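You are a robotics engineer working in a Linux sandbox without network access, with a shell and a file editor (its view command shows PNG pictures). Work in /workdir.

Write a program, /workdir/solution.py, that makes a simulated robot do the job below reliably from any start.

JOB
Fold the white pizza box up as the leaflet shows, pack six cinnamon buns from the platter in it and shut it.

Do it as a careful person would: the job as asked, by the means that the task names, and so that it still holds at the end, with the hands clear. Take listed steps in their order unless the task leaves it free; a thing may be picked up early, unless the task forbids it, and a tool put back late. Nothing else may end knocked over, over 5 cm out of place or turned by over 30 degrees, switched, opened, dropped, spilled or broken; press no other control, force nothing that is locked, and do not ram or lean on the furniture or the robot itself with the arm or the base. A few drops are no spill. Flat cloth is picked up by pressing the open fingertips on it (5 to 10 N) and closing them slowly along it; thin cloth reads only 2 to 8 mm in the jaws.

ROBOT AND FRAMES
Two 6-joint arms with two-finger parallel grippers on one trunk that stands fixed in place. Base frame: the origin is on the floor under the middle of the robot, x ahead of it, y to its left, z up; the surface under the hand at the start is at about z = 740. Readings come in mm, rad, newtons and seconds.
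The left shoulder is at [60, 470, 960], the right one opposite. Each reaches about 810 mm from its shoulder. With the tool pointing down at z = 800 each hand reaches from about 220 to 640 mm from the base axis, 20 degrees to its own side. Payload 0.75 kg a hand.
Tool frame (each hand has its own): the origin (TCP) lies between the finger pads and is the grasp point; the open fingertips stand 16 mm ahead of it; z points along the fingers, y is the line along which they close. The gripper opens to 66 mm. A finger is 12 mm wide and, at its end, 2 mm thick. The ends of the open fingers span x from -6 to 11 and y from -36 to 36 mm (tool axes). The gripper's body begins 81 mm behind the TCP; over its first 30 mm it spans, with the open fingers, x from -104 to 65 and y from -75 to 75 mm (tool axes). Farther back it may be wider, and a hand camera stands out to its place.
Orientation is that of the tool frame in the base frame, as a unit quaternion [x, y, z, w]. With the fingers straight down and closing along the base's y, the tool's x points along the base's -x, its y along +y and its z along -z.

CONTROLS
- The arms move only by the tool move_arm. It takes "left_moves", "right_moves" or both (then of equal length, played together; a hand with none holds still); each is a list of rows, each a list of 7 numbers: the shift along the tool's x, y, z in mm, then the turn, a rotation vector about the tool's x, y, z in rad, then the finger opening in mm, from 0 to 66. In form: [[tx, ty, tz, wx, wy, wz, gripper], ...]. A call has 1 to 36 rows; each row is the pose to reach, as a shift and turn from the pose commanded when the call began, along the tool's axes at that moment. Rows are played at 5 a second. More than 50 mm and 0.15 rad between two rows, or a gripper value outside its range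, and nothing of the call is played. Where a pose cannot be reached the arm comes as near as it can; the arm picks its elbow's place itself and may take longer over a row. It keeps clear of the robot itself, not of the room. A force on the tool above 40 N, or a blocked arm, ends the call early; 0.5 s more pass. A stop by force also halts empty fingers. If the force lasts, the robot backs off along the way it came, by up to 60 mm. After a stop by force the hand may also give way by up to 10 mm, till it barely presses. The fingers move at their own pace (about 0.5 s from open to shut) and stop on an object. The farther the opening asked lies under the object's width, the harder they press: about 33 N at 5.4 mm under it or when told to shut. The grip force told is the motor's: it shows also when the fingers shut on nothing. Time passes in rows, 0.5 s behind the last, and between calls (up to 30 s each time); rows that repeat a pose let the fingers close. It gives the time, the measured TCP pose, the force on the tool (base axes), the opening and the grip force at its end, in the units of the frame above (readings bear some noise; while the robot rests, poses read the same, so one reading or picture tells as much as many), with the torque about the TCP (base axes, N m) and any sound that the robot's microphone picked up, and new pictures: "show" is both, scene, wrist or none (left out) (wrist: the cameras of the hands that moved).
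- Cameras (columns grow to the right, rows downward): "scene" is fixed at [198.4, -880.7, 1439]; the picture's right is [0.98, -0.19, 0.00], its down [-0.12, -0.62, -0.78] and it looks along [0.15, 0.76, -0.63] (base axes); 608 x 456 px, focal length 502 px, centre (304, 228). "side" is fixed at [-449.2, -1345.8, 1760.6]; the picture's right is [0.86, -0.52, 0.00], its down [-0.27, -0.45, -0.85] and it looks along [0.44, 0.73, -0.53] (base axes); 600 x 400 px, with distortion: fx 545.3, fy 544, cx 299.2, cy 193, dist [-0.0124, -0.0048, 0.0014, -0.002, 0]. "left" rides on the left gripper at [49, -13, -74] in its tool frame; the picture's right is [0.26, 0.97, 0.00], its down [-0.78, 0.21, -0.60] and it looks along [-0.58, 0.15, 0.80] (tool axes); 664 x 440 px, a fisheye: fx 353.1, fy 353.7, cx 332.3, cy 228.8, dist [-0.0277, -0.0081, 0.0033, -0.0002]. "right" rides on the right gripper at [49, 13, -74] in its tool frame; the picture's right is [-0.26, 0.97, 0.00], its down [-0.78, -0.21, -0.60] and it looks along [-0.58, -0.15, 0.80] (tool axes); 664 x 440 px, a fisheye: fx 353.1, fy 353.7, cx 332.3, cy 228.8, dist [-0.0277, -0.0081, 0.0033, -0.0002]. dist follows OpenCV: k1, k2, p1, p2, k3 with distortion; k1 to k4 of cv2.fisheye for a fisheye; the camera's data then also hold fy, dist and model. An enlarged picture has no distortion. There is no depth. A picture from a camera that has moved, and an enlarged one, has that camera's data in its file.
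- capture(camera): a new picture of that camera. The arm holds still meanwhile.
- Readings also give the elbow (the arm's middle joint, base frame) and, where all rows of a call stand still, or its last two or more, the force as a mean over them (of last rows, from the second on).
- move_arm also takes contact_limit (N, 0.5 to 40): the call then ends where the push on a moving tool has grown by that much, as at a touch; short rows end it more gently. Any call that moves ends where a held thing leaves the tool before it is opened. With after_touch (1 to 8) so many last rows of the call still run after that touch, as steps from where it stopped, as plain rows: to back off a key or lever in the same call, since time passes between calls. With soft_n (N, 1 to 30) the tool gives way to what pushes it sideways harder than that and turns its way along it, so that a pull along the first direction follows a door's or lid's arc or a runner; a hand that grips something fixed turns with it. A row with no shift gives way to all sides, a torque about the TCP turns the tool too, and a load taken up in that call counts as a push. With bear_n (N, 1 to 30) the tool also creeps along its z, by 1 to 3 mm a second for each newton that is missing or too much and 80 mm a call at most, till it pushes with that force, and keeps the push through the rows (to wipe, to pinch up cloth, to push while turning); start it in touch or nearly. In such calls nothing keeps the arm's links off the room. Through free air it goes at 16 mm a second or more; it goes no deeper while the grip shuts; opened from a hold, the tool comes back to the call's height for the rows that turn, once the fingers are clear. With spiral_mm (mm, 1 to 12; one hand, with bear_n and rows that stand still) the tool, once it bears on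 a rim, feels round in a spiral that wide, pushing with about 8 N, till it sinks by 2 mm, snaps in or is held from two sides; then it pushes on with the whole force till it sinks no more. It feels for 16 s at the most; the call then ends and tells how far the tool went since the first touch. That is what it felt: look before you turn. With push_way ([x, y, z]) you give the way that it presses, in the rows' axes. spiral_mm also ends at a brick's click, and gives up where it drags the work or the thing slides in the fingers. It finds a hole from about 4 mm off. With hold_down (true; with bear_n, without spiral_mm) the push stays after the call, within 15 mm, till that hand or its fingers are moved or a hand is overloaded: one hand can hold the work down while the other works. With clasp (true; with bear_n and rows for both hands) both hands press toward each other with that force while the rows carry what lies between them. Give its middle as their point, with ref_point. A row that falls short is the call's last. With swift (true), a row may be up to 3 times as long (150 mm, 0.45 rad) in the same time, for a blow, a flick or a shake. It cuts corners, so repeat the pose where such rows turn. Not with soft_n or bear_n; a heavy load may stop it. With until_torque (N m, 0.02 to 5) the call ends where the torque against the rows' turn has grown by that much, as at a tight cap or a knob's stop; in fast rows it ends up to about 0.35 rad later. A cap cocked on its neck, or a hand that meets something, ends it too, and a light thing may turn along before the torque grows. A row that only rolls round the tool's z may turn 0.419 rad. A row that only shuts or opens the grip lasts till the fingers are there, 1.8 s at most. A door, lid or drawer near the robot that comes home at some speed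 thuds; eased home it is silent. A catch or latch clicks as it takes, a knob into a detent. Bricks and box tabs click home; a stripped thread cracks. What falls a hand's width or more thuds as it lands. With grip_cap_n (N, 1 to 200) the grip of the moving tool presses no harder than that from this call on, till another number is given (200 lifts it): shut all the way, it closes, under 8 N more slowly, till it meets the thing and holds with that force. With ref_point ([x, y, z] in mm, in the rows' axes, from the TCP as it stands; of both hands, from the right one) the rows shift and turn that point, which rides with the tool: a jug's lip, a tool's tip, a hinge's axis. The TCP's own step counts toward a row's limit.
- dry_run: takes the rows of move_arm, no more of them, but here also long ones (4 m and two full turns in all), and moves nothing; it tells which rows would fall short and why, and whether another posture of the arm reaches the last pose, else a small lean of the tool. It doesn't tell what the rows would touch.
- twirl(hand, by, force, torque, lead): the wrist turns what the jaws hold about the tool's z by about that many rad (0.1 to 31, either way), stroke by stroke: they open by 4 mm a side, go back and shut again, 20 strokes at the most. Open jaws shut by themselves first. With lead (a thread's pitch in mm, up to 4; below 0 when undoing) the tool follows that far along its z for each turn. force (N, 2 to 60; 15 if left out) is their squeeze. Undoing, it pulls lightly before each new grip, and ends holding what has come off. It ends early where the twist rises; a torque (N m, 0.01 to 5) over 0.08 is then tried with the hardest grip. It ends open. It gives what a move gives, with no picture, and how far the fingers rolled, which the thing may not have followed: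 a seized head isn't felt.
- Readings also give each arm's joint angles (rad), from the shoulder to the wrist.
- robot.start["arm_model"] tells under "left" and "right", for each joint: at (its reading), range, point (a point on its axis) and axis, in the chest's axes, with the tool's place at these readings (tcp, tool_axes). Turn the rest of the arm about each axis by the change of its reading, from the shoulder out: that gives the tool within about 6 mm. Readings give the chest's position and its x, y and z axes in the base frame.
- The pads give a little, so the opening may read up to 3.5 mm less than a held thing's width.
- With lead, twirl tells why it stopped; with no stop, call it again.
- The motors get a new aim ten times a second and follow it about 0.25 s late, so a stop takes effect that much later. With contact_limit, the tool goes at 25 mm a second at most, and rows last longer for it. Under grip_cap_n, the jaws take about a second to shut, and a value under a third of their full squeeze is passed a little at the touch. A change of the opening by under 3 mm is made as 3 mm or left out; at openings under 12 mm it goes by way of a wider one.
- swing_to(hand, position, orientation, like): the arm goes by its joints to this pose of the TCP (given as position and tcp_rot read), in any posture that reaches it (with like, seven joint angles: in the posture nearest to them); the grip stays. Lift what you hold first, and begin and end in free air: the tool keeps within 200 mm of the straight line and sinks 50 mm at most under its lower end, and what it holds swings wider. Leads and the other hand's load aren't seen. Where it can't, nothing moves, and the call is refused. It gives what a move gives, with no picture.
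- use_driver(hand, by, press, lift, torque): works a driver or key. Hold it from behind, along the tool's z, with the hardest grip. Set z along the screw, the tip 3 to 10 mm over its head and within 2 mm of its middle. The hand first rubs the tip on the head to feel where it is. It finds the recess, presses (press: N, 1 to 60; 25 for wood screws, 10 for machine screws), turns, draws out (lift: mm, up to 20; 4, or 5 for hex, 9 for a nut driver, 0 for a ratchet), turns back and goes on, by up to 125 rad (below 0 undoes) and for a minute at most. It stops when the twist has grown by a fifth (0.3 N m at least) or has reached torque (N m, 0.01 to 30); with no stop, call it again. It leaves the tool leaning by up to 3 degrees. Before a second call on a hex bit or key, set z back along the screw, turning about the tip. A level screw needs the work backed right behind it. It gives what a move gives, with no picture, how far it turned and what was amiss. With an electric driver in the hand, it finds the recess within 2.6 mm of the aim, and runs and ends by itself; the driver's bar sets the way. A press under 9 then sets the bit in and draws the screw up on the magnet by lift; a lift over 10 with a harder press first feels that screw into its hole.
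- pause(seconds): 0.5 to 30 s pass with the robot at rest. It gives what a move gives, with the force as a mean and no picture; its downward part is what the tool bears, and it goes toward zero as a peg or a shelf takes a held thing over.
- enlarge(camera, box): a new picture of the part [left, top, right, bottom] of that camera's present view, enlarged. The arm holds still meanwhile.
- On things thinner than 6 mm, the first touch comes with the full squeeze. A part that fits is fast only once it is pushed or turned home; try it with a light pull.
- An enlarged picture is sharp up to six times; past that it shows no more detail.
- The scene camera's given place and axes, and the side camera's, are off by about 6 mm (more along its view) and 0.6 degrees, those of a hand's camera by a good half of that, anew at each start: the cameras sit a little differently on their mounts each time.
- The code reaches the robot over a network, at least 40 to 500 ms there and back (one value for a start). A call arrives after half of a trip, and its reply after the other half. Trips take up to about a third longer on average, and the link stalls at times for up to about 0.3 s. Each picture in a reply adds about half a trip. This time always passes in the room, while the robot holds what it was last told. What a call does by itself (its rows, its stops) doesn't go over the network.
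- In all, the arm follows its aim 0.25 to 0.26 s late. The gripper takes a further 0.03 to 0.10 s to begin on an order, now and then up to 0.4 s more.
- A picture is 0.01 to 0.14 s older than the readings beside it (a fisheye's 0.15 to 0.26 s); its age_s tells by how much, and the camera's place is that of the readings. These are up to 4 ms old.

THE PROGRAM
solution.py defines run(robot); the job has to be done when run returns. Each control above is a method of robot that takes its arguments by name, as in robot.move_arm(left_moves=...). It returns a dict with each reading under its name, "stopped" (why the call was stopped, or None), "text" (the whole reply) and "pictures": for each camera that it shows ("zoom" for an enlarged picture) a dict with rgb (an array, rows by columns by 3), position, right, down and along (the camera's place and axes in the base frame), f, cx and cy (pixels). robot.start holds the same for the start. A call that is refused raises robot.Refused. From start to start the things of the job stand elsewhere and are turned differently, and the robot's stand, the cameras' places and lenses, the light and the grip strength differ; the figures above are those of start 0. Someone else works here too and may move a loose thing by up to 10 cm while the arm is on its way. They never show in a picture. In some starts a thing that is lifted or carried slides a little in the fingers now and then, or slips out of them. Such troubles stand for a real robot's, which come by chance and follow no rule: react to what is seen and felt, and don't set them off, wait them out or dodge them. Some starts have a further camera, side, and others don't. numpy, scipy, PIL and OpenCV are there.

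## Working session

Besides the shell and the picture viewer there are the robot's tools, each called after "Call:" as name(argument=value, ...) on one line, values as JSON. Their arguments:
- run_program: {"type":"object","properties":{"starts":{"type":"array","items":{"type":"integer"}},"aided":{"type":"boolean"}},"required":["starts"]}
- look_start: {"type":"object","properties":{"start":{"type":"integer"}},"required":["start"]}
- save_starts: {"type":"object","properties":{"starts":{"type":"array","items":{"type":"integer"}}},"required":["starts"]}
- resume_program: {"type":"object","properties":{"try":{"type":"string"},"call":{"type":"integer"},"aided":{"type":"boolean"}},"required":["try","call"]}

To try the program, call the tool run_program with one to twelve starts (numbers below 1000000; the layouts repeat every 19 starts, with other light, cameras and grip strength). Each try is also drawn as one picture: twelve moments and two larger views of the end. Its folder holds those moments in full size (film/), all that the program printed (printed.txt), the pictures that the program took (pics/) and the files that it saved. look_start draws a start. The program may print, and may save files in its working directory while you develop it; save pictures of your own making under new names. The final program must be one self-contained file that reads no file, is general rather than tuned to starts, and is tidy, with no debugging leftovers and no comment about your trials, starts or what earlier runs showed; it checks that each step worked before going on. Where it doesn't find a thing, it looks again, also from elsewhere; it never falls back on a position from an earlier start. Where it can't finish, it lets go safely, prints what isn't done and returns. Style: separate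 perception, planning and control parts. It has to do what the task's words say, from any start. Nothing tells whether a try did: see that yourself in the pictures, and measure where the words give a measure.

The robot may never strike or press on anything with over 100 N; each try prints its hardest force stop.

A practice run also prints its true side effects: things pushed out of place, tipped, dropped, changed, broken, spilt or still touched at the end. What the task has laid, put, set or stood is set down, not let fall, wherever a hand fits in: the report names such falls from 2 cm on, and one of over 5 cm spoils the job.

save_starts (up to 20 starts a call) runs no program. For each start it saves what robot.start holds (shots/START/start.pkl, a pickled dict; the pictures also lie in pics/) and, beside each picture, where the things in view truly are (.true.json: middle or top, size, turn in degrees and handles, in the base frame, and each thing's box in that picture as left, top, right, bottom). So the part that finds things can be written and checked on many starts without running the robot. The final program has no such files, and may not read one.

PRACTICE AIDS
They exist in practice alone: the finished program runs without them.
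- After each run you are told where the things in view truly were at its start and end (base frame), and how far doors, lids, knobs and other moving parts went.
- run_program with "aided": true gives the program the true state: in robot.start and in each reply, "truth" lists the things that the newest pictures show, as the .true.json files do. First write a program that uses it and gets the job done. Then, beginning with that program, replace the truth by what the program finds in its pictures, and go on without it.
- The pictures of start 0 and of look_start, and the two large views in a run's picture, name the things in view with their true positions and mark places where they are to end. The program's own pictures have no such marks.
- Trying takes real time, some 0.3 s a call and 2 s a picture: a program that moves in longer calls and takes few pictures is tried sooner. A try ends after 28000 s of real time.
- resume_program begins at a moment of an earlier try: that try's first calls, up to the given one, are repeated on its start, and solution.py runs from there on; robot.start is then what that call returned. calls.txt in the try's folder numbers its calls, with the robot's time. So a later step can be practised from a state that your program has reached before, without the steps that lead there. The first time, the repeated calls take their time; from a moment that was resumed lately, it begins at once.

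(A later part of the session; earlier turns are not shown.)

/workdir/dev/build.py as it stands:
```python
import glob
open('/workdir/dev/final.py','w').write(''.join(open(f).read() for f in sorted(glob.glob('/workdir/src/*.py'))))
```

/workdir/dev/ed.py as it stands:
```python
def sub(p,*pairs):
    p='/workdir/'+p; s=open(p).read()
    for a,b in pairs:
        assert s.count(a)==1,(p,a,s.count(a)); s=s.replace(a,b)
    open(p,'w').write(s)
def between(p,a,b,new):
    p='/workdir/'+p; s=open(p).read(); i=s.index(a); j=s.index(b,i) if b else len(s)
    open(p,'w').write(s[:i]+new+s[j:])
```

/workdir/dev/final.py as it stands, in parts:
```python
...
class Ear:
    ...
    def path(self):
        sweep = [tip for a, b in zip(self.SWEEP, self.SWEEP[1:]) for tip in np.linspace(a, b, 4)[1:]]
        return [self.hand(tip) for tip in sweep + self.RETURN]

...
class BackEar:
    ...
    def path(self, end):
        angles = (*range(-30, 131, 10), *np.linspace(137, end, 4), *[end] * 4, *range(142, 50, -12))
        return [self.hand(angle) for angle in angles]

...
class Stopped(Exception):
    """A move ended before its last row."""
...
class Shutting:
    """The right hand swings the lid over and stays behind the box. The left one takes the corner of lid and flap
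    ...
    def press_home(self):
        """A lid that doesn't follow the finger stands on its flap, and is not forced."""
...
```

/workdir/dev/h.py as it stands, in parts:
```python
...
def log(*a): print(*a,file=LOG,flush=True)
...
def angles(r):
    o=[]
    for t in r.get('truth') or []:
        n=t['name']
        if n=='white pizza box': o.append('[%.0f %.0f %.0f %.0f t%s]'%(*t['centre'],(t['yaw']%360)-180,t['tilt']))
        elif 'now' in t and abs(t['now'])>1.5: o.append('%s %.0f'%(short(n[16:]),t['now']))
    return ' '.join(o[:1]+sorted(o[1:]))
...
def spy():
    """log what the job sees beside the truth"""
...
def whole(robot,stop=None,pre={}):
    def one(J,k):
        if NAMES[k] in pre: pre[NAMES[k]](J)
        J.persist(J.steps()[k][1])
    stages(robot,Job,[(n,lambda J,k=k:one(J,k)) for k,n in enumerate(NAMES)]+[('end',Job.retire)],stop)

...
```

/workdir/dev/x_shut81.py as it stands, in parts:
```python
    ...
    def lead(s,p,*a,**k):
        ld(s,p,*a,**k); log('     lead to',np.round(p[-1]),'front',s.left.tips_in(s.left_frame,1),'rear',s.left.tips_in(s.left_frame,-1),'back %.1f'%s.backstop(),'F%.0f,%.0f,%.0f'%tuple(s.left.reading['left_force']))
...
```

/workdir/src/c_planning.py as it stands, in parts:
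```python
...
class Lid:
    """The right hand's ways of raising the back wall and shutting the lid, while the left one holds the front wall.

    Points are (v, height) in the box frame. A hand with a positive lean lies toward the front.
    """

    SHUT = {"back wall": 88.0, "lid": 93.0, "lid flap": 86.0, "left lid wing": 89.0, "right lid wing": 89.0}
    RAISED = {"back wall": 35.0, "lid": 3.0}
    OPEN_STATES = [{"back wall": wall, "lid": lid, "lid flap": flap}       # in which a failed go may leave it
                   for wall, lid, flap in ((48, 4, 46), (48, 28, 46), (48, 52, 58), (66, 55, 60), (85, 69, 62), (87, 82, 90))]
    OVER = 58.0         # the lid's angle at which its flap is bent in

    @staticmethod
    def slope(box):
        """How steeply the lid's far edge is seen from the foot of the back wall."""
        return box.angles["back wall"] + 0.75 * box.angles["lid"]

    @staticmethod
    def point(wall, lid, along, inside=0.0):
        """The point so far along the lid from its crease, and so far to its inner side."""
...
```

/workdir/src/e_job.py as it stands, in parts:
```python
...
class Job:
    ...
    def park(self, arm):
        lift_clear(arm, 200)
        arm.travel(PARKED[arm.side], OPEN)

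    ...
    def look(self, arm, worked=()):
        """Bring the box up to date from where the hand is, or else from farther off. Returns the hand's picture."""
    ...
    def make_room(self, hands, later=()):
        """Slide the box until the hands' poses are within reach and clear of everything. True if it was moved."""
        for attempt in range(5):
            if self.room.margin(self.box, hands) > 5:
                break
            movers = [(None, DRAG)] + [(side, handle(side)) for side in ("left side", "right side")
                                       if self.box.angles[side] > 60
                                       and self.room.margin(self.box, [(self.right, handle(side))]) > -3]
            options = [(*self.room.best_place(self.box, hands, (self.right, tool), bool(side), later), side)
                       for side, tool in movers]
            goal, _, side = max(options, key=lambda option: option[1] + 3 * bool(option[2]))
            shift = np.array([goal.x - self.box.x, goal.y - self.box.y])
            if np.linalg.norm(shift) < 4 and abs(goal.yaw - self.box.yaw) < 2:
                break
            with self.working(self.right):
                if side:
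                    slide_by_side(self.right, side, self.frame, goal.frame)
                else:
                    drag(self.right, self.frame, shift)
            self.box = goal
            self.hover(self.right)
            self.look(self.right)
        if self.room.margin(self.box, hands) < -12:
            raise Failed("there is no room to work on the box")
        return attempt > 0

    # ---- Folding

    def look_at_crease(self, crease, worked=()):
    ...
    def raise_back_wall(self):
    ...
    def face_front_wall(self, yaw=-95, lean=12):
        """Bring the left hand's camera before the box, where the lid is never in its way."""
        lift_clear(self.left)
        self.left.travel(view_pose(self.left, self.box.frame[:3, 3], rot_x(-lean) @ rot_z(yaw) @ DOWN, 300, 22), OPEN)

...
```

Call:
resume_program(try="093_start81", call=1100, aided=true)

```text
start 81: the program ran to its end; ended at 1815 s after 62 calls; force stops 0; side effects: none; picture: runs/105_start81/film.png
truly, at the start (base frame, mm): white pizza box middle [394.0, -260.0, 741.0], turned 158.0 degrees; cinnamon bun middle [428.0, 146.0, 762.0], turned 2.0 degrees; white pizza box inside top [394.0, -261.0, 743.0], turned 158.0 degrees; cinnamon bun middle [258.0, 133.0, 762.0], turned 94.0 degrees; cinnamon bun middle [265.0, 49.0, 762.0], turned 161.0 degrees; cinnamon bun middle [343.0, 140.0, 762.0], turned -132.0 degrees; cinnamon bun middle [434.0, 62.0, 762.0], turned 69.0 degrees; cinnamon bun middle [349.0, 56.0, 762.0], turned -65.0 degrees; platter middle [346.0, 98.0, 745.0], turned -86.0 degrees; white pizza box front wall middle [436.0, -155.0, 741.0], turned to -0.0 degrees (shut 90.0, open 0.0); white pizza box right front ear middle [317.0, -108.0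, 741.0], turned to -0.0 degrees (shut 90.0, open 0.0); white pizza box right side middle [275.0, -213.0, 741.0], turned to 0.0 degrees (shut 90.0, open 0.0); white pizza box wall top middle [447.0, -127.0, 741.0], turned to -0.0 degrees (shut 90.0, open 0.0); white pizza box inner wall middle [458.0, -99.0, 741.0], turned to -0.0 degrees (shut 90.0, open 0.0); white pizza box back wall middle [353.0, -365.0, 741.0], turned to -0.0 degrees (shut 90.0, open 0.0); white pizza box right back ear middle [234.0, -317.0, 741.0], turned to 0.0 degrees (shut 90.0, open 0.0)
truly, at the end (base frame, mm): white pizza box middle [318.0, -116.0, 741.0], turned -178.0 degrees; white pizza box inside top [318.0, -118.0, 743.0], turned -178.0 degrees; white pizza box wall top middle [314.0, -33.0, 795.0], turned to 82.2 degrees (shut 90.0, open 0.0); platter middle [346.0, 95.0, 745.0], turned -85.0 degrees; white pizza box lid middle [318.0, -123.0, 793.0], turned to 93.3 degrees (shut 90.0, open 0.0); white pizza box front wall middle [314.0, -30.0, 768.0], turned to 89.5 degrees (shut 90.0, open 0.0); white pizza box inner wall middle [315.0, -37.0, 769.0], turned to 96.9 degrees (shut 90.0, open 0.0); white pizza box lid flap middle [315.0, -41.0, 769.0], turned to 86.5 degrees (shut 90.0, open 0.0); white pizza box back wall middle [322.0, -204.0, 768.0], turned to 87.7 degrees (shut 90.0, open 0.0); white pizza box left back ear middle [394.0, -197.0, 768.0], turned to 89.6 degrees (shut 90.0, open 0.0); white pizza box left lid wing middle [415.0, -116.0, 772.0], turned to 89.1 degrees (shut 90.0, open 0.0); white pizza box right lid wing middle [221.0, -124.0, 772.0], turned to 89.9 degrees (shut 90.0, open 0.0); white pizza box left side middle [420.0, -112.0, 768.0], turned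 to 89.4 degrees (shut 90.0, open 0.0); white pizza box right side middle [216.0, -121.0, 768.0], turned to 89.4 degrees (shut 90.0, open 0.0); pizza box leaflet middle [677.0, -203.0, 873.0], turned -100.0 degrees
truly, parts that move: white pizza box front wall turns from 90 (shut) to 0 (open) degrees: -0 at the start, -0 to 90.5 on the way, 89.5 at the end; white pizza box right front ear turns from 90 (shut) to 0 (open) degrees: -0 at the start, -0 to 89.6 on the way, 89.6 at the end; white pizza box right side turns from 90 (shut) to 0 (open) degrees: 0 at the start, 0 to 89.4 on the way, 89.4 at the end; white pizza box wall top turns from 90 (shut) to 0 (open) degrees: -0 at the start, -0 to 83.5 on the way, 82.2 at the end; white pizza box inner wall turns from 90 (shut) to 0 (open) degrees: -0 at the start, -0 to 96.9 on the way, 96.9 at the end; white pizza box back wall turns from 90 (shut) to 0 (open) degrees: -0 at the start, -0 to 90.5 on the way, 87.7 at the end; white pizza box right back ear turns from 90 (shut) to 0 (open) degrees: 0 at the start, 0 to 90 on the way, 89.4 at the end; white pizza box lid flap turns from 90 (shut) to 0 (open) degrees: 65.1 at the start, 39.5 to 106 on the way, 86.5 at the end
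```

```bash
cd /workdir && cut -c1-200 $(ls -d runs/*_start81 | tail -1)/log.txt
```

```text
RETIRE
likeliest 16 d10,1 49/49 51/52 59/54
look 18 r t1741 [315 -122 3] d10,1,-0 z-1.6 a-0.0,-0.0 lf 58/54
look 21 l t1758 [315 -122 3] d11,1,-0 z1.2 a0.0,-0.1 wt 86/82 l 48/52
   zoom [315 -122 741 3 t0] bw 90 fw 90 iw 97 l 60 lbe 90 lf 54 rbe 90 wt 84
     lead to [118 175] front [ -0.3 116.5 176.6] rear [ -0.3 116.5 176.6] back -87.8 F0,0,-5
  swing_over None l t1782 e-0,-1,2 F0,0,-5 g 0.0 16.2 [315 -117 742 3 t0] bw 87 l 62 lbe 89 lf 54 llw 89 ls 89 rbe 89 rlw 90
  backstop uvh 1,-88,47 r t1780 e1,-0,-0 F5,-2,-5 g 56.6 1.9 [315 -122 741 3 t0] bw 90 fw 90 iw 97 l 60 lbe 90 lf 54 rbe 90 wt 84
     lead to [ 74. 152.] front [  1.1  72.4 154.6] rear [  1.3  39.8 184.4] back -87.8 F-4,4,2
     lead to [ 72. 126.] front [ -1.4  72.8 124.4] rear [ -1.3  39.7 154. ] back -87.8 F-6,11,4
  bend_flap 126.3429375023615 l t1789 e-1,0,-2 F-6,11,4 g 44.3 0.4 [316 -114 741 3 t0] bw 84 iw 97 l 65 lbe 89 lf 73 llw 89 rbe 89 wt 82
   zoom [316 -114 741 3 t0] bw 84 iw 97 l 65 lbe 89 lf 74 llw 89 rbe 89 wt 82
     lead to [ 72. 100.] front [-1.3 73.2 99.5] rear [ -1.1  40.2 129.4] back -87.8 F2,2,5
     lead to [72. 82.] front [-2.3 72.9 81.4] rear [ -2.2  49.6 102.4] back -87.8 F-0,2,6
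     lead to [72. 66.] front [-1.6 74.  65.1] rear [-1.4 50.5 86.3] back -87.8 F1,3,6
   zoom [317 -117 741 3 t0] bw 86 fw 90 iw 97 l 81 lbe 89 lf 106 rbe 89 wt 82
     lead to [74. 66.] front [ 1.9 77.  65.7] rear [ 2.  47.  76.5] back -87.8 F-8,18,4
     lead to [46. 77.] front [-3.6 98.3 55.9] rear [-3.6 43.6 76. ] back -87.8 F6,-14,-4
   zoom [318 -117 741 2 t0] bw 87 fw 90 iw 97 l 84 lbe 89 lf 92 rfe 90 wt 82
  tuck True l t1797 e-3,-2,-1 F6,-14,-4 g 58.2 0.2 [318 -117 741 2 t0] bw 87 fw 90 iw 97 l 84 lbe 89 lf 92 rfe 90 wt 82
     lead to [48 67] front [ -4.  102.6  46. ] rear [-4.1 47.9 66.1] back -87.8 F-0,-2,6
     lead to [50 62] front [ -4.1 104.2  40.5] rear [-4.3 49.6 60.6] back -87.8 F-2,-1,4
     lead to [50. 58.] front [ -4.2 105.2  34.2] rear [-4.2 50.4 54.2] back -110.6 F-2,2,4
  press_home None l t1804 e-1,-2,-1 F0,0,-7 g 58.1 0.1 [318 -116 741 2 t0] fw 90 iw 97 l 93 lf 86 llw 89 rfe 90 rlw 90 wt 82
   zoom [318 -116 741 2 t0] fw 90 iw 97 l 93 lf 86 llw 89 ls 89 rlw 90 wt 82
is_shut True 87+87 [318 -116 741 2 t0] bw 88 fw 90 iw 97 l 93 lbe 90 lf 86 llw 89 ls 89 rlw 90 rs 89 wt 82
```

```bash
cd /workdir && cat >> dev/h.py <<'EOF'

def sabotage(plan):
    """plan: one word per go at the lid: swing (abort after the swing), bend (abort after bending the flap), press (press without a tuck), go (let the flap go too early)"""
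    plan=list(plan); now=[None]
    init,bend,let=Shutting.__init__,Shutting.bend_flap,Shutting.let_flap_go
    def i(s,*a):
        init(s,*a); now[0]=plan.pop(0) if plan else None; log('-- go',now[0],angles(s.left.robot.last))
    def b(s,*a):
        if now[0]=='swing': raise Stopped('sabotage')
        if now[0]=='press':
            s.lead([(60,190),(48,150),(48,110),(48,90)],58,20,finger=-1); s.press_home(); raise Stopped('sabotage')
        r=bend(s,*a)
        if now[0]=='bend': raise Stopped('sabotage')
        return r
    def l(s,line):
        if now[0]=='go': s.lead([(49,h) for h in (88,92,96,96,96)],(33,38,44,51,58),(39,34,28,24,20),finger=-1)
        else: let(s,line)
    Shutting.__init__,Shutting.bend_flap,Shutting.let_flap_go=i,b,l
EOF
python3 - <<'EOF'
import sys; sys.path.insert(0,'/workdir/dev')
from ed import *
between('dev/x_shut81.py',"    for n in ('get_behind'","    try:","    sabotage(['swing','go'])\n")
EOF
cp dev/x_shut81.py solution.py
```

```text
(no output)
```

Call:
resume_program(try="093_start81", call=1040, aided=true)

```text
start 81: the program ran to its end; ended at 1803 s after 95 calls; force stops 1, the hardest at 40 N; side effects: none; picture: runs/106_start81/film.png
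truly, at the start (base frame, mm): white pizza box middle [394.0, -260.0, 741.0], turned 158.0 degrees; cinnamon bun middle [428.0, 146.0, 762.0], turned 2.0 degrees; white pizza box inside top [394.0, -261.0, 743.0], turned 158.0 degrees; cinnamon bun middle [258.0, 133.0, 762.0], turned 94.0 degrees; cinnamon bun middle [265.0, 49.0, 762.0], turned 161.0 degrees; cinnamon bun middle [343.0, 140.0, 762.0], turned -132.0 degrees; cinnamon bun middle [434.0, 62.0, 762.0], turned 69.0 degrees; cinnamon bun middle [349.0, 56.0, 762.0], turned -65.0 degrees; platter middle [346.0, 98.0, 745.0], turned -86.0 degrees; white pizza box front wall middle [436.0, -155.0, 741.0], turned to -0.0 degrees (shut 90.0, open 0.0); white pizza box right front ear middle [317.0, -108.0, 741.0], turned to -0.0 degrees (shut 90.0, open 0.0); white pizza box right side middle [275.0, -213.0, 741.0], turned to 0.0 degrees (shut 90.0, open 0.0); white pizza box wall top middle [447.0, -127.0, 741.0], turned to -0.0 degrees (shut 90.0, open 0.0); white pizza box inner wall middle [458.0, -99.0, 741.0], turned to -0.0 degrees (shut 90.0, open 0.0); white pizza box back wall middle [353.0, -365.0, 741.0], turned to -0.0 degrees (shut 90.0, open 0.0); white pizza box right back ear middle [234.0, -317.0, 741.0], turned to 0.0 degrees (shut 90.0, open 0.0)
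truly, at the end (base frame, mm): white pizza box middle [309.0, -88.0, 741.0], turned -174.0 degrees; cinnamon bun middle [370.0, -124.0, 755.0], turned -93.0 degrees; white pizza box inside top [309.0, -89.0, 743.0], turned -174.0 degrees; cinnamon bun middle [252.0, -132.0, 755.0], turned 87.0 degrees; cinnamon bun middle [306.0, -128.0, 755.0], turned -143.0 degrees; cinnamon bun middle [359.0, -53.0, 755.0], turned 5.0 degrees; cinnamon bun middle [247.0, -64.0, 755.0], turned -122.0 degrees; cinnamon bun middle [297.0, -61.0, 755.0], turned 78.0 degrees; white pizza box wall top middle [300.0, -4.0, 795.0], turned to 84.2 degrees (shut 90.0, open 0.0); white pizza box inner wall middle [300.0, -8.0, 769.0], turned to 95.0 degrees (shut 90.0, open 0.0); white pizza box front wall middle [300.0, -1.0, 768.0], turned to 89.5 degrees (shut 90.0, open 0.0); white pizza box left back ear middle [389.0, -163.0, 768.0], turned to 88.5 degrees (shut 90.0, open 0.0); white pizza box right back ear middle [245.0, -179.0, 768.0], turned to 86.8 degrees (shut 90.0, open 0.0); white pizza box right side middle [207.0, -98.0, 768.0], turned to 89.1 degrees (shut 90.0, open 0.0); platter middle [346.0, 95.0, 745.0], turned -85.0 degrees; white pizza box left lid wing middle [428.0, -293.0, 785.0], turned to 89.7 degrees (shut 90.0, open 0.0)
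truly, parts that move: white pizza box front wall turns from 90 (shut) to 0 (open) degrees: -0 at the start, -0 to 90.5 on the way, 89.5 at the end; white pizza box right front ear turns from 90 (shut) to 0 (open) degrees: -0 at the start, -0 to 90.1 on the way, 89.6 at the end; white pizza box right side turns from 90 (shut) to 0 (open) degrees: 0 at the start, 0 to 89.1 on the way, 89.1 at the end; white pizza box wall top turns from 90 (shut) to 0 (open) degrees: -0 at the start, -0 to 85.4 on the way, 84.2 at the end; white pizza box inner wall turns from 90 (shut) to 0 (open) degrees: -0 at the start, -0 to 96.9 on the way, 95 at the end; white pizza box back wall turns from 90 (shut) to 0 (open) degrees: -0 at the start, -0 to 90.5 on the way, 3 at the end; white pizza box right back ear turns from 90 (shut) to 0 (open) degrees: 0 at the start, 0 to 90 on the way, 86.8 at the end; white pizza box left front ear turns from 90 (shut) to 0 (open) degrees: 89.6 at the start, 89.6 to 89.6 on the way, 89.6 at the end
```

```bash
cd /workdir && cut -c1-200 $(ls -d runs/*_start81 | tail -1)/log.txt
```

```text
look 6 l t1625 [312 -101 6] d10,0,-1 z0.4 a-0.0,0.0 wt 86/82
look 9 r t1630 [312 -101 6] d10,1,-0 z-0.2 a-0.0,-0.0 wt 86/82
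-- go swing [312 -101 741 6 t0] fw 90 iw 97 lf 46 ls 89 rfe 90 rlw 92 wt 82
  swing_over None l t1657 e2,-1,3 F1,0,-5 g 0.0 16.7 [311 -98 741 6 t0] bw 90 l 57 lbe 90 lf 46 llw 90 ls 89 rbe 90 rlw 92
  buns 27 t1668 5/6 10,-2 9,-1 8,-1 10,6
  buns 31 t1677 5/6 9,2 10,2 9,1 11,-2 8,2
is_shut False 23+0 [309 -91 741 6 t0] fw 90 iw 97 l 30 lf 46 llw 90 rfe 90 rlw 92 wt 82
likeliest 37 d9,0 46/45 29/30 49/46
look 39 r t1686 [309 -91 6] d9,0,-0 z0.4 a0.1,0.0 
look 42 l t1699 [309 -91 6] d11,2,-1 z-0.6 a0.0,0.1 wt 86/82
-- go go [309 -91 741 6 t0] fw 90 iw 97 l 30 lf 46 llw 90 rlw 92 wt 82
  swing_over None l t1723 e-0,-0,1 F1,-0,-5 g 0.0 9.4 [309 -88 741 6 t0] bw 3 fw 90 l 11 lbe 88 ls 89 rbe 87 rs 89 wt 84
  backstop uvh 4,-85,48 r t1720 e3,0,1 F-5,-4,2 g 56.4 0.1 [309 -89 741 6 t0] bw 3 fw 90 iw 95 lbe 89 ls 89 rbe 87 wt 85
  bend_flap 126.3429375023615 l t1729 e-2,0,-3 F-4,8,3 g 43.8 0.0 [309 -88 741 6 t0] bw 3 fw 90 iw 95 lbe 88 ls 89 rbe 87 rs 89 wt 84
  tuck True l t1735 e-1,-0,1 F-5,11,2 g 58.0 0.1 [309 -88 741 6 t0] bw 3 fw 90 iw 95 lbe 88 ls 89 rbe 87 rs 89 wt 84
  press_home None l t1743 e-1,0,1 F-0,0,-6 g 58.0 0.1 [309 -88 741 6 t0] fw 90 iw 95 lbe 88 ls 89 rbe 87 rs 89 wt 84
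   LOST 75
  buns 79 t1761 5/6 9,1 10,0 10,-3
is_shut False 46+30 [309 -88 741 6 t0] fw 90 iw 95 lbe 88 ls 89 rbe 87 rs 89 wt 84
likeliest 85 d9,0 8/3 31/11 42/69
look 87 r t1772 [309 -88 6] d8,0,-0 z0.4 a0.1,0.0 bw 7/3 l 33/11 rlw 105/92 llw 105/90
   LOST 90
   LOST 93
   LOST 93
   LOST 93
  . 95 l t1803 F0,-0,2 g 66.0 0.1 stopped in row 5 (left hand): the force on the tool passed its limit at 40 N (the readings are from   [309 -88 741 6 t0] fw 90 iw 95 lbe 88 llw 90 rbe 87 rs 89 wt 84
Traceback (most recent call last):
  File "solution.py", line 17, in run
    J.shut()
    ~~~~~~^^
  File "/workdir/dev/final.py", line 2283, in shut
    shutting = Shutting(self.left, self.right, *(self.frames_anew() if attempt else self.first_frames()))
                                                 ~~~~~~~~~~~~~~~~^^
  File "/workdir/dev/final.py", line 2277, in frames_anew
    self.look(self.left)
    ~~~~~~~~~^^^^^^^^^^^
  File "/workdir/dev/h.py", line 77, in g
    r=f(*a,**k)
  File "/workdir/dev/final.py", line 1952, in look
    self.hover(arm, share * spot, yaw, height, 20)
    ~~~~~~~~~~^^^^^^^^^^^^^^^^^^^^^^^^^^^^^^^^^^^^
  File "/workdir/dev/final.py", line 1938, in hover
    arm.travel(view_pose(arm, carry(self.box.frame, spot), rot_z(yaw) @ DOWN, height, ahead), OPEN)
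    ~~~~~~~~~~^^^^^^^^^^^^^^^^^^^^^^^^^^^^^^^^^^^^^^^^^^^^^^^^^^^^^^^^^^^^^^^^^^^^^^^^^^^^^^^^^^^^^
  File "/workdir/dev/h.py", line 140, in travel
    tr(s,*a,**k)
    ~~^^^^^^^^^^
  File "/workdir/dev/final.py", line 1379, in travel
    self.play(poses + [target], grip, **options)
    ~~~~~~~~~^^^^^^^^^^^^^^^^^^^^^^^^^^^^^^^^^^^
  File "/workdir/dev/h.py", line 109, in play
    pl(s,poses,grips,push,**k)
    ~~^^^^^^^^^^^^^^^^^^^^^^^^
  File "/workdir/dev/final.py", line 1360, in play
    steps = steps[self.send(rows, **options):]
                  ~~~~~~~~~^^^^^^^^^^^^^^^^^
  File "/workdir/dev/final.py", line 1339, in send
    raise Stopped(why)
final.Stopped: stopped in row 5 (left hand): the force on the tool passed its limit at 40 N (the readings are from after the stop) (hand on the other arm); the commanded pose is now the measured one
```

```bash
cd /workdir && python3 - <<'EOF'
import sys; sys.path.insert(0,'/workdir/dev')
from ed import *
sub('src/e_job.py',('''        self.look(self.right)
        box, right_frame = self.box, self.frame
        self.face_front_wall()
''','''        self.look(self.right)
        if self.box.angles["back wall"] < 14:
            self.raise_back_wall()
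        box, right_frame = self.box, self.frame
        self.park(self.right)
        self.face_front_wall()
'''))
between('src/c_planning.py','    OPEN_STATES = ','    OVER = 58.0','''    OPEN_STATES = [{"back wall": wall, "lid": lid, "lid flap": flap}       # in which a failed go may leave it
                   for wall, lid, flap in ((4, 8, 60), (44, 4, 46), (46, 28, 46), (48, 52, 58), (66, 55, 60),
                                           (85, 69, 62), (87, 82, 90))]
''')
EOF
python3 dev/build.py; sed -n '/^class Lid/,/def slope/p' src/c_planning.py
```

```text
class Lid:
    """The right hand's ways of raising the back wall and shutting the lid, while the left one holds the front wall.

    Points are (v, height) in the box frame. A hand with a positive lean lies toward the front.
    """

    SHUT = {"back wall": 88.0, "lid": 93.0, "lid flap": 86.0, "left lid wing": 89.0, "right lid wing": 89.0}
    RAISED = {"back wall": 35.0, "lid": 3.0}
    OPEN_STATES = [{"back wall": wall, "lid": lid, "lid flap": flap}       # in which a failed go may leave it
                   for wall, lid, flap in ((4, 8, 60), (44, 4, 46), (46, 28, 46), (48, 52, 58), (66, 55, 60),
                                           (85, 69, 62), (87, 82, 90))]
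    OVER = 58.0         # the lid's angle at which its flap is bent in

    @staticmethod
    def slope(box):
```

Call:
resume_program(try="093_start81", call=1040, aided=true)

```text
start 81: the program ran to its end; ended at 1861 s after 127 calls; force stops 0; side effects: none; picture: runs/107_start81/film.png
truly, at the start (base frame, mm): white pizza box middle [394.0, -260.0, 741.0], turned 158.0 degrees; cinnamon bun middle [428.0, 146.0, 762.0], turned 2.0 degrees; white pizza box inside top [394.0, -261.0, 743.0], turned 158.0 degrees; cinnamon bun middle [258.0, 133.0, 762.0], turned 94.0 degrees; cinnamon bun middle [265.0, 49.0, 762.0], turned 161.0 degrees; cinnamon bun middle [343.0, 140.0, 762.0], turned -132.0 degrees; cinnamon bun middle [434.0, 62.0, 762.0], turned 69.0 degrees; cinnamon bun middle [349.0, 56.0, 762.0], turned -65.0 degrees; platter middle [346.0, 98.0, 745.0], turned -86.0 degrees; white pizza box front wall middle [436.0, -155.0, 741.0], turned to -0.0 degrees (shut 90.0, open 0.0); white pizza box right front ear middle [317.0, -108.0, 741.0], turned to -0.0 degrees (shut 90.0, open 0.0); white pizza box right side middle [275.0, -213.0, 741.0], turned to 0.0 degrees (shut 90.0, open 0.0); white pizza box wall top middle [447.0, -127.0, 741.0], turned to -0.0 degrees (shut 90.0, open 0.0); white pizza box inner wall middle [458.0, -99.0, 741.0], turned to -0.0 degrees (shut 90.0, open 0.0); white pizza box back wall middle [353.0, -365.0, 741.0], turned to -0.0 degrees (shut 90.0, open 0.0); white pizza box right back ear middle [234.0, -317.0, 741.0], turned to 0.0 degrees (shut 90.0, open 0.0)
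truly, at the end (base frame, mm): white pizza box middle [310.0, -82.0, 741.0], turned -175.0 degrees; cinnamon bun middle [371.0, -120.0, 755.0], turned -94.0 degrees; white pizza box inside top [310.0, -84.0, 743.0], turned -175.0 degrees; cinnamon bun middle [253.0, -127.0, 755.0], turned 86.0 degrees; cinnamon bun middle [307.0, -122.0, 755.0], turned -144.0 degrees; cinnamon bun middle [361.0, -48.0, 755.0], turned 5.0 degrees; cinnamon bun middle [248.0, -58.0, 755.0], turned -122.0 degrees; cinnamon bun middle [299.0, -56.0, 755.0], turned 77.0 degrees; white pizza box wall top middle [302.0, 1.0, 795.0], turned to 81.9 degrees (shut 90.0, open 0.0); white pizza box lid middle [311.0, -90.0, 794.0], turned to 92.4 degrees (shut 90.0, open 0.0); platter middle [346.0, 95.0, 745.0], turned -85.0 degrees; white pizza box back wall middle [318.0, -170.0, 768.0], turned to 87.6 degrees (shut 90.0, open 0.0); white pizza box front wall middle [302.0, 4.0, 768.0], turned to 89.5 degrees (shut 90.0, open 0.0); white pizza box lid flap middle [303.0, -7.0, 772.0], turned to 87.3 degrees (shut 90.0, open 0.0); white pizza box inner wall middle [303.0, -3.0, 769.0], turned to 97.3 degrees (shut 90.0, open 0.0); white pizza box left back ear middle [390.0, -159.0, 768.0], turned to 89.5 degrees (shut 90.0, open 0.0)
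truly, parts that move: white pizza box front wall turns from 90 (shut) to 0 (open) degrees: -0 at the start, -0 to 90.6 on the way, 89.5 at the end; white pizza box right front ear turns from 90 (shut) to 0 (open) degrees: -0 at the start, -0 to 90.1 on the way, 89.6 at the end; white pizza box right side turns from 90 (shut) to 0 (open) degrees: 0 at the start, 0 to 89 on the way, 89 at the end; white pizza box wall top turns from 90 (shut) to 0 (open) degrees: -0 at the start, -0 to 83.6 on the way, 81.9 at the end; white pizza box inner wall turns from 90 (shut) to 0 (open) degrees: -0 at the start, -0 to 97.3 on the way, 97.3 at the end; white pizza box back wall turns from 90 (shut) to 0 (open) degrees: -0 at the start, -0 to 90.5 on the way, 87.6 at the end; white pizza box right back ear turns from 90 (shut) to 0 (open) degrees: 0 at the start, 0 to 90.3 on the way, 89.5 at the end; white pizza box left front ear turns from 90 (shut) to 0 (open) degrees: 89.6 at the start, 89.6 to 89.6 on the way, 89.6 at the end
```

```bash
cd /workdir && cut -c1-170 $(ls -d runs/*_start81 | tail -1)/log.txt | grep -v "buns"
```

```text
look 6 l t1625 [312 -101 6] d10,1,-0 z0.7 a-0.0,-0.0 wt 86/82
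look 9 r t1630 [312 -101 6] d10,1,-0 z-0.1 a-0.0,-0.0 wt 86/82
-- go swing [312 -101 741 6 t0] fw 90 iw 97 lf 46 ls 89 rfe 90 rlw 92 wt 82
  swing_over None l t1657 e1,-0,3 F1,1,-6 g 0.0 17.2 [312 -98 741 6 t0] bw 90 l 57 lbe 90 lf 46 llw 90 ls 89 rbe 90 rlw 92
is_shut False 24+0 [309 -88 741 6 t0] fw 90 iw 97 l 30 lf 46 llw 90 rfe 90 rlw 92 wt 82
likeliest 37 d9,-0 46/45 30/30 45/46
look 39 r t1686 [309 -88 6] d9,-0,-0 z0.5 a0.0,-0.0 
look 44 l t1707 [309 -88 6] d11,1,-0 z0.6 a-0.0,-0.0 wt 86/82
-- go go [309 -88 741 6 t0] fw 90 iw 97 lf 46 llw 90 ls 89 rs 89 wt 82
  swing_over None l t1730 e1,1,3 F1,1,-6 g 0.0 9.4 [308 -85 741 6 t0] bw 90 l 57 lbe 90 lf 46 llw 90 ls 89 rbe 90 rlw 92
  backstop uvh 1,-86,47 r t1727 e1,-0,0 F-6,-8,6 g 56.8 0.6 [309 -88 741 6 t0] bw 90 fw 90 iw 97 l 58 lbe 90 lf 46 rbe 90 wt 84
  bend_flap 126.3429375023615 l t1735 e-1,0,-1 F-6,10,5 g 43.9 0.5 [308 -85 741 6 t0] bw 90 iw 97 l 59 lbe 90 lf 76 llw 90 rbe 90 wt 82
  tuck True l t1741 e-1,-2,2 F-6,10,2 g 57.7 0.1 [308 -84 741 6 t0] bw 90 fw 90 iw 97 l 73 lbe 90 lf 63 rbe 90 wt 82
  press_home None l t1752 e-1,-2,2 F-1,-0,-5 g 57.7 0.1 [309 -85 741 5 t0] fw 90 iw 97 l 83 lf 53 llw 90 rlw 92 wt 82
is_shut False 45+30 [309 -85 741 5 t0] fw 90 iw 97 l 49 lf 53 llw 90 ls 89 rlw 92 wt 82
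likeliest 89 d10,0 49/48 49/49 53/53
look 91 r t1783 [309 -85 5] d9,0,0 z-0.2 a0.0,-0.0 llw 93/90
look 96 l t1808 [309 -85 5] d12,3,0 z-0.6 a0.0,0.0 wt 86/82 iw 94/97
-- go None [309 -85 741 5 t0] fw 90 iw 97 l 49 lf 53 llw 90 ls 89 wt 82
  swing_over None l t1831 e2,-1,-0 F1,0,-6 g 0.0 9.5 [308 -83 741 6 t0] bw 89 l 60 lbe 90 lf 53 llw 90 ls 89 rbe 90 rlw 92
  backstop uvh 1,-87,48 r t1828 e1,0,1 F-6,-7,4 g 56.9 1.1 [309 -85 741 5 t0] bw 90 fw 90 iw 97 l 58 lbe 90 lf 53 rbe 90 wt 83
  bend_flap 126.3429375023615 l t1835 e0,-1,0 F-4,7,4 g 44.6 0.4 [309 -83 741 6 t0] bw 88 iw 97 l 61 lbe 90 lf 69 llw 90 rbe 90 wt 82
  tuck True l t1843 e-1,-0,-0 F6,-12,-4 g 58.4 0.2 [310 -82 741 5 t0] bw 87 fw 90 iw 97 l 85 lbe 89 lf 92 rbe 89 wt 82
  press_home None l t1850 e-0,0,2 F1,-2,-6 g 58.2 0.1 [310 -82 741 5 t0] fw 90 iw 97 l 92 lf 87 llw 90 ls 89 wt 82
is_shut True 88+92 [310 -82 741 5 t0] bw 88 fw 90 iw 97 l 92 lbe 90 lf 87 wt 82
```

```bash
cd /workdir && cat dev/harness_solution.py && cat > solution.py <<'EOF'
import sys; sys.path.insert(0,'/workdir/dev')
from h import *
spy()
def run(robot):
    k=int(round(10*(robot.start['left_position'][0]+robot.start['right_position'][1]+robot.start['left_position'][2])))%4
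    sabotage([['swing'],['bend'],['go'],['press']][k])
    whole(robot)
EOF
cp dev/final.py dev/final_108.py; cat dev/S
```

```text
import sys; sys.path.insert(0,'/workdir/dev')
from h import *
spy()
def run(robot): whole(robot)
#!/usr/bin/env python3
import sys,glob,re
runs=sorted(glob.glob('/workdir/runs/%03d_*'%int(sys.argv[1] if sys.argv[1:] else sorted(glob.glob('/workdir/runs/*'))[-1][14:17])))
for d in runs:
    L=open(d+'/log.txt').read().split('\n'); o=[]; n=0; ev=[]
    for l in L:
        if l.startswith('look') or l.startswith('  moved'): n+=1
        if l.startswith('  .'):
            w=l.split(); ev.append(w[1]+w[2]+':'+('click' if 'click' in l else 'left' if 'left the tool' in l else 'thud' if 'thud' in l else w[4] if 'force' in l else ' '.join(w[8:12])))
        if 'LOST' in l or 'RETIRE' in l or 'TILT' in l or 'rezero' in l: ev.append(l.strip()[:28])
        if l.startswith('CKPT'): w=l.split(); o.append('%s@%s(%d%s)'%(w[1],w[3],n,''.join(' '+e for e in ev))); n=0; ev=[]; last=l
        if re.match(r'\S*(Failed|Error|Stopped|Refused)',l): o.append('\n   !! (%d) %s %s'%(n,' '.join(ev),l[:200]))
    print(d[14:],*o,'\n   ',[l for l in L if l][-1][:170])
```

Call:
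run_program(starts=[200,201,202,203,204,205,206,207,208,209,210,211], aided=true)

```text
start 200: the program ran to its end; ended at 1986 s after 1035 calls; force stops 3, the hardest at 52 N; side effects: none; picture: runs/108_start200/film.png
truly, at the start (base frame, mm): white pizza box middle [454.0, -242.0, 741.0], turned -172.0 degrees; cinnamon bun middle [320.0, 58.0, 762.0], turned 157.0 degrees; white pizza box inside top [454.0, -244.0, 743.0], turned -172.0 degrees; cinnamon bun middle [320.0, 142.0, 762.0], turned 90.0 degrees; cinnamon bun middle [490.0, 142.0, 762.0], turned -2.0 degrees; cinnamon bun middle [405.0, 142.0, 762.0], turned -136.0 degrees; cinnamon bun middle [490.0, 58.0, 762.0], turned 65.0 degrees; cinnamon bun middle [405.0, 58.0, 762.0], turned -69.0 degrees; white pizza box front wall middle [438.0, -130.0, 741.0], turned to -0.0 degrees (shut 90.0, open 0.0); white pizza box right front ear middle [311.0, -148.0, 741.0], turned to -0.0 degrees (shut 90.0, open 0.0); white pizza box wall top middle [433.0, -100.0, 741.0], turned to -0.0 degrees (shut 90.0, open 0.0); white pizza box inner wall middle [429.0, -71.0, 741.0], turned to -0.0 degrees (shut 90.0, open 0.0); white pizza box right side middle [327.0, -260.0, 741.0], turned to 0.0 degrees (shut 90.0, open 0.0); platter middle [405.0, 100.0, 745.0], turned -90.0 degrees; white pizza box left front ear middle [564.0, -112.0, 741.0], turned to -0.0 degrees (shut 90.0, open 0.0); white pizza box left side middle [581.0, -224.0, 741.0], turned to 0.0 degrees (shut 90.0, open 0.0)
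truly, at the end (base frame, mm): white pizza box middle [321.0, -87.0, 741.0], turned 180.0 degrees; cinnamon bun middle [378.0, -128.0, 755.0], turned 142.0 degrees; white pizza box inside top [321.0, -89.0, 743.0], turned 180.0 degrees; cinnamon bun middle [260.0, -123.0, 755.0], turned 180.0 degrees; cinnamon bun middle [320.0, -126.0, 755.0], turned -159.0 degrees; cinnamon bun middle [376.0, -59.0, 755.0], turned -65.0 degrees; cinnamon bun middle [262.0, -59.0, 755.0], turned -84.0 degrees; cinnamon bun middle [315.0, -57.0, 755.0], turned 64.0 degrees; platter middle [405.0, 100.0, 745.0], turned -90.0 degrees; white pizza box wall top middle [322.0, -3.0, 795.0], turned to 83.0 degrees (shut 90.0, open 0.0); white pizza box front wall middle [322.0, 0.0, 768.0], turned to 89.5 degrees (shut 90.0, open 0.0); white pizza box lid flap middle [322.0, -11.0, 773.0], turned to 89.5 degrees (shut 90.0, open 0.0); white pizza box inner wall middle [322.0, -7.0, 769.0], turned to 96.2 degrees (shut 90.0, open 0.0); white pizza box left front ear middle [394.0, -4.0, 768.0], turned to 89.6 degrees (shut 90.0, open 0.0); white pizza box right front ear middle [249.0, -3.0, 768.0], turned to 89.6 degrees (shut 90.0, open 0.0); white pizza box lid middle [321.0, -93.0, 795.0], turned to 90.6 degrees (shut 90.0, open 0.0)
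truly, parts that move: white pizza box front wall turns from 90 (shut) to 0 (open) degrees: -0 at the start, -0.1 to 91.9 on the way, 89.5 at the end; white pizza box right front ear turns from 90 (shut) to 0 (open) degrees: -0 at the start, -9.9 to 97.9 on the way, 89.6 at the end; white pizza box wall top turns from 90 (shut) to 0 (open) degrees: -0 at the start, -0.6 to 84.3 on the way, 83 at the end; white pizza box inner wall turns from 90 (shut) to 0 (open) degrees: -0 at the start, -0 to 152 on the way, 96.2 at the end; white pizza box right side turns from 90 (shut) to 0 (open) degrees: 0 at the start, 0 to 139.3 on the way, 88.9 at the end; white pizza box left front ear turns from 90 (shut) to 0 (open) degrees: -0 at the start, -14.7 to 98.1 on the way, 89.6 at the end; white pizza box left side turns from 90 (shut) to 0 (open) degrees: 0 at the start, 0 to 141.8 on the way, 89 at the end; white pizza box back wall turns from 90 (shut) to 0 (open) degrees: -0 at the start, -1.2 to 90.5 on the way, 89.3 at the end

start 201: the program ran to its end; ended at 1824 s after 1084 calls; force stops 2, the hardest at 40 N; side effects: none; picture: runs/108_start201/film.png
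truly, at the start (base frame, mm): white pizza box middle [358.0, -183.0, 741.0], turned -164.0 degrees; cinnamon bun middle [266.0, 183.0, 762.0], turned 91.0 degrees; white pizza box inside top [358.0, -185.0, 743.0], turned -164.0 degrees; cinnamon bun middle [351.0, 184.0, 762.0], turned -135.0 degrees; cinnamon bun middle [438.0, 102.0, 762.0], turned 66.0 degrees; cinnamon bun middle [353.0, 100.0, 762.0], turned -68.0 degrees; cinnamon bun middle [268.0, 99.0, 762.0], turned 158.0 degrees; cinnamon bun middle [436.0, 186.0, 762.0], turned -1.0 degrees; white pizza box front wall middle [327.0, -74.0, 741.0], turned to -0.0 degrees (shut 90.0, open 0.0); white pizza box wall top middle [319.0, -46.0, 741.0], turned to -0.0 degrees (shut 90.0, open 0.0); white pizza box inner wall middle [311.0, -17.0, 741.0], turned to -0.0 degrees (shut 90.0, open 0.0); white pizza box left front ear middle [451.0, -41.0, 741.0], turned to -0.0 degrees (shut 90.0, open 0.0); platter middle [352.0, 142.0, 745.0], turned -89.0 degrees; white pizza box right front ear middle [204.0, -109.0, 741.0], turned to -0.0 degrees (shut 90.0, open 0.0); white pizza box left side middle [481.0, -149.0, 741.0], turned to 0.0 degrees (shut 90.0, open 0.0); white pizza box right side middle [234.0, -218.0, 741.0], turned to 0.0 degrees (shut 90.0, open 0.0)
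truly, at the end (base frame, mm): white pizza box middle [320.0, -82.0, 741.0], turned -176.0 degrees; cinnamon bun middle [387.0, -123.0, 755.0], turned 140.0 degrees; white pizza box inside top [320.0, -84.0, 743.0], turned -176.0 degrees; cinnamon bun middle [263.0, -126.0, 755.0], turned -162.0 degrees; cinnamon bun middle [324.0, -121.0, 755.0], turned -151.0 degrees; platter middle [352.0, 142.0, 745.0], turned -89.0 degrees; white pizza box wall top middle [314.0, 1.0, 795.0], turned to 85.5 degrees (shut 90.0, open 0.0); white pizza box front wall middle [314.0, 5.0, 768.0], turned to 89.5 degrees (shut 90.0, open 0.0); white pizza box left front ear middle [387.0, 6.0, 768.0], turned to 89.6 degrees (shut 90.0, open 0.0); white pizza box lid flap middle [315.0, -7.0, 775.0], turned to 88.2 degrees (shut 90.0, open 0.0); white pizza box inner wall middle [315.0, -2.0, 769.0], turned to 93.7 degrees (shut 90.0, open 0.0); white pizza box right front ear middle [242.0, -4.0, 768.0], turned to 89.6 degrees (shut 90.0, open 0.0); white pizza box lid middle [321.0, -89.0, 796.0], turned to 91.4 degrees (shut 90.0, open 0.0); white pizza box left lid wing middle [416.0, -79.0, 775.0], turned to 92.3 degrees (shut 90.0, open 0.0); white pizza box left side middle [422.0, -75.0, 768.0], turned to 89.3 degrees (shut 90.0, open 0.0); white pizza box right lid wing middle [225.0, -92.0, 775.0], turned to 93.8 degrees (shut 90.0, open 0.0)
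truly, parts that move: white pizza box front wall turns from 90 (shut) to 0 (open) degrees: -0 at the start, -0.1 to 92.1 on the way, 89.5 at the end; white pizza box wall top turns from 90 (shut) to 0 (open) degrees: -0 at the start, -0.6 to 86.9 on the way, 85.5 at the end; white pizza box inner wall turns from 90 (shut) to 0 (open) degrees: -0 at the start, -0 to 153.1 on the way, 93.7 at the end; white pizza box left front ear turns from 90 (shut) to 0 (open) degrees: -0 at the start, -23 to 99.5 on the way, 89.6 at the end; white pizza box right front ear turns from 90 (shut) to 0 (open) degrees: -0 at the start, -13.5 to 97.5 on the way, 89.6 at the end; white pizza box left side turns from 90 (shut) to 0 (open) degrees: 0 at the start, 0 to 144.4 on the way, 89.3 at the end; white pizza box right side turns from 90 (shut) to 0 (open) degrees: 0 at the start, 0 to 140.4 on the way, 89.1 at the end; white pizza box back wall turns from 90 (shut) to 0 (open) degrees: -0 at the start, -0.2 to 90.5 on the way, 87.5 at the end

start 202: the program ran to its end; ended at 1575 s after 1028 calls; force stops 4, the hardest at 48 N; side effects: none; picture: runs/108_start202/film.png
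truly, at the start (base frame, mm): white pizza box middle [437.0, -230.0, 741.0], turned -178.0 degrees; cinnamon bun middle [392.0, 38.0, 762.0], turned 165.0 degrees; white pizza box inside top [437.0, -231.0, 743.0], turned -178.0 degrees; cinnamon bun middle [561.0, 63.0, 762.0], turned 73.0 degrees; cinnamon bun middle [477.0, 50.0, 762.0], turned -61.0 degrees; cinnamon bun middle [548.0, 146.0, 762.0], turned 6.0 degrees; cinnamon bun middle [380.0, 121.0, 762.0], turned 98.0 degrees; cinnamon bun middle [464.0, 133.0, 762.0], turned -128.0 degrees; white pizza box front wall middle [433.0, -116.0, 741.0], turned to -0.0 degrees (shut 90.0, open 0.0); white pizza box wall top middle [432.0, -86.0, 741.0], turned to -0.0 degrees (shut 90.0, open 0.0); white pizza box right front ear middle [305.0, -122.0, 741.0], turned to -0.0 degrees (shut 90.0, open 0.0); white pizza box inner wall middle [431.0, -57.0, 741.0], turned to -0.0 degrees (shut 90.0, open 0.0); white pizza box right side middle [309.0, -234.0, 741.0], turned to 0.0 degrees (shut 90.0, open 0.0); white pizza box left front ear middle [561.0, -112.0, 741.0], turned to -0.0 degrees (shut 90.0, open 0.0); platter middle [470.0, 92.0, 745.0], turned -82.0 degrees; white pizza box left side middle [565.0, -225.0, 741.0], turned to 0.0 degrees (shut 90.0, open 0.0)
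truly, at the end (base frame, mm): white pizza box middle [309.0, -99.0, 741.0], turned -178.0 degrees; cinnamon bun middle [369.0, -135.0, 755.0], turned 133.0 degrees; white pizza box inside top [309.0, -101.0, 743.0], turned -178.0 degrees; cinnamon bun middle [249.0, -140.0, 755.0], turned 152.0 degrees; cinnamon bun middle [309.0, -137.0, 755.0], turned -180.0 degrees; cinnamon bun middle [367.0, -73.0, 755.0], turned -14.0 degrees; cinnamon bun middle [251.0, -74.0, 755.0], turned -135.0 degrees; cinnamon bun middle [307.0, -71.0, 755.0], turned 66.0 degrees; white pizza box wall top middle [307.0, -15.0, 795.0], turned to 81.2 degrees (shut 90.0, open 0.0); platter middle [471.0, 93.0, 745.0], turned -82.0 degrees; white pizza box front wall middle [307.0, -12.0, 768.0], turned to 89.5 degrees (shut 90.0, open 0.0); white pizza box left front ear middle [379.0, -14.0, 768.0], turned to 89.6 degrees (shut 90.0, open 0.0); white pizza box inner wall middle [307.0, -19.0, 769.0], turned to 97.9 degrees (shut 90.0, open 0.0); white pizza box lid flap middle [307.0, -23.0, 771.0], turned to 89.6 degrees (shut 90.0, open 0.0); white pizza box right front ear middle [234.0, -17.0, 768.0], turned to 89.6 degrees (shut 90.0, open 0.0); white pizza box lid middle [309.0, -104.0, 794.0], turned to 90.6 degrees (shut 90.0, open 0.0)
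truly, parts that move: white pizza box front wall turns from 90 (shut) to 0 (open) degrees: -0 at the start, -0.1 to 92.4 on the way, 89.5 at the end; white pizza box wall top turns from 90 (shut) to 0 (open) degrees: -0 at the start, -0.7 to 83 on the way, 81.2 at the end; white pizza box right front ear turns from 90 (shut) to 0 (open) degrees: -0 at the start, -10.1 to 99.5 on the way, 89.6 at the end; white pizza box inner wall turns from 90 (shut) to 0 (open) degrees: -0 at the start, -0 to 153.3 on the way, 97.9 at the end; white pizza box right side turns from 90 (shut) to 0 (open) degrees: 0 at the start, 0 to 139.4 on the way, 88.9 at the end; white pizza box left front ear turns from 90 (shut) to 0 (open) degrees: -0 at the start, -19.1 to 99.6 on the way, 89.6 at the end; white pizza box left side turns from 90 (shut) to 0 (open) degrees: 0 at the start, 0 to 142.5 on the way, 89.1 at the end; white pizza box back wall turns from 90 (shut) to 0 (open) degrees: -0 at the start, -0.1 to 90.5 on the way, 90 at the end

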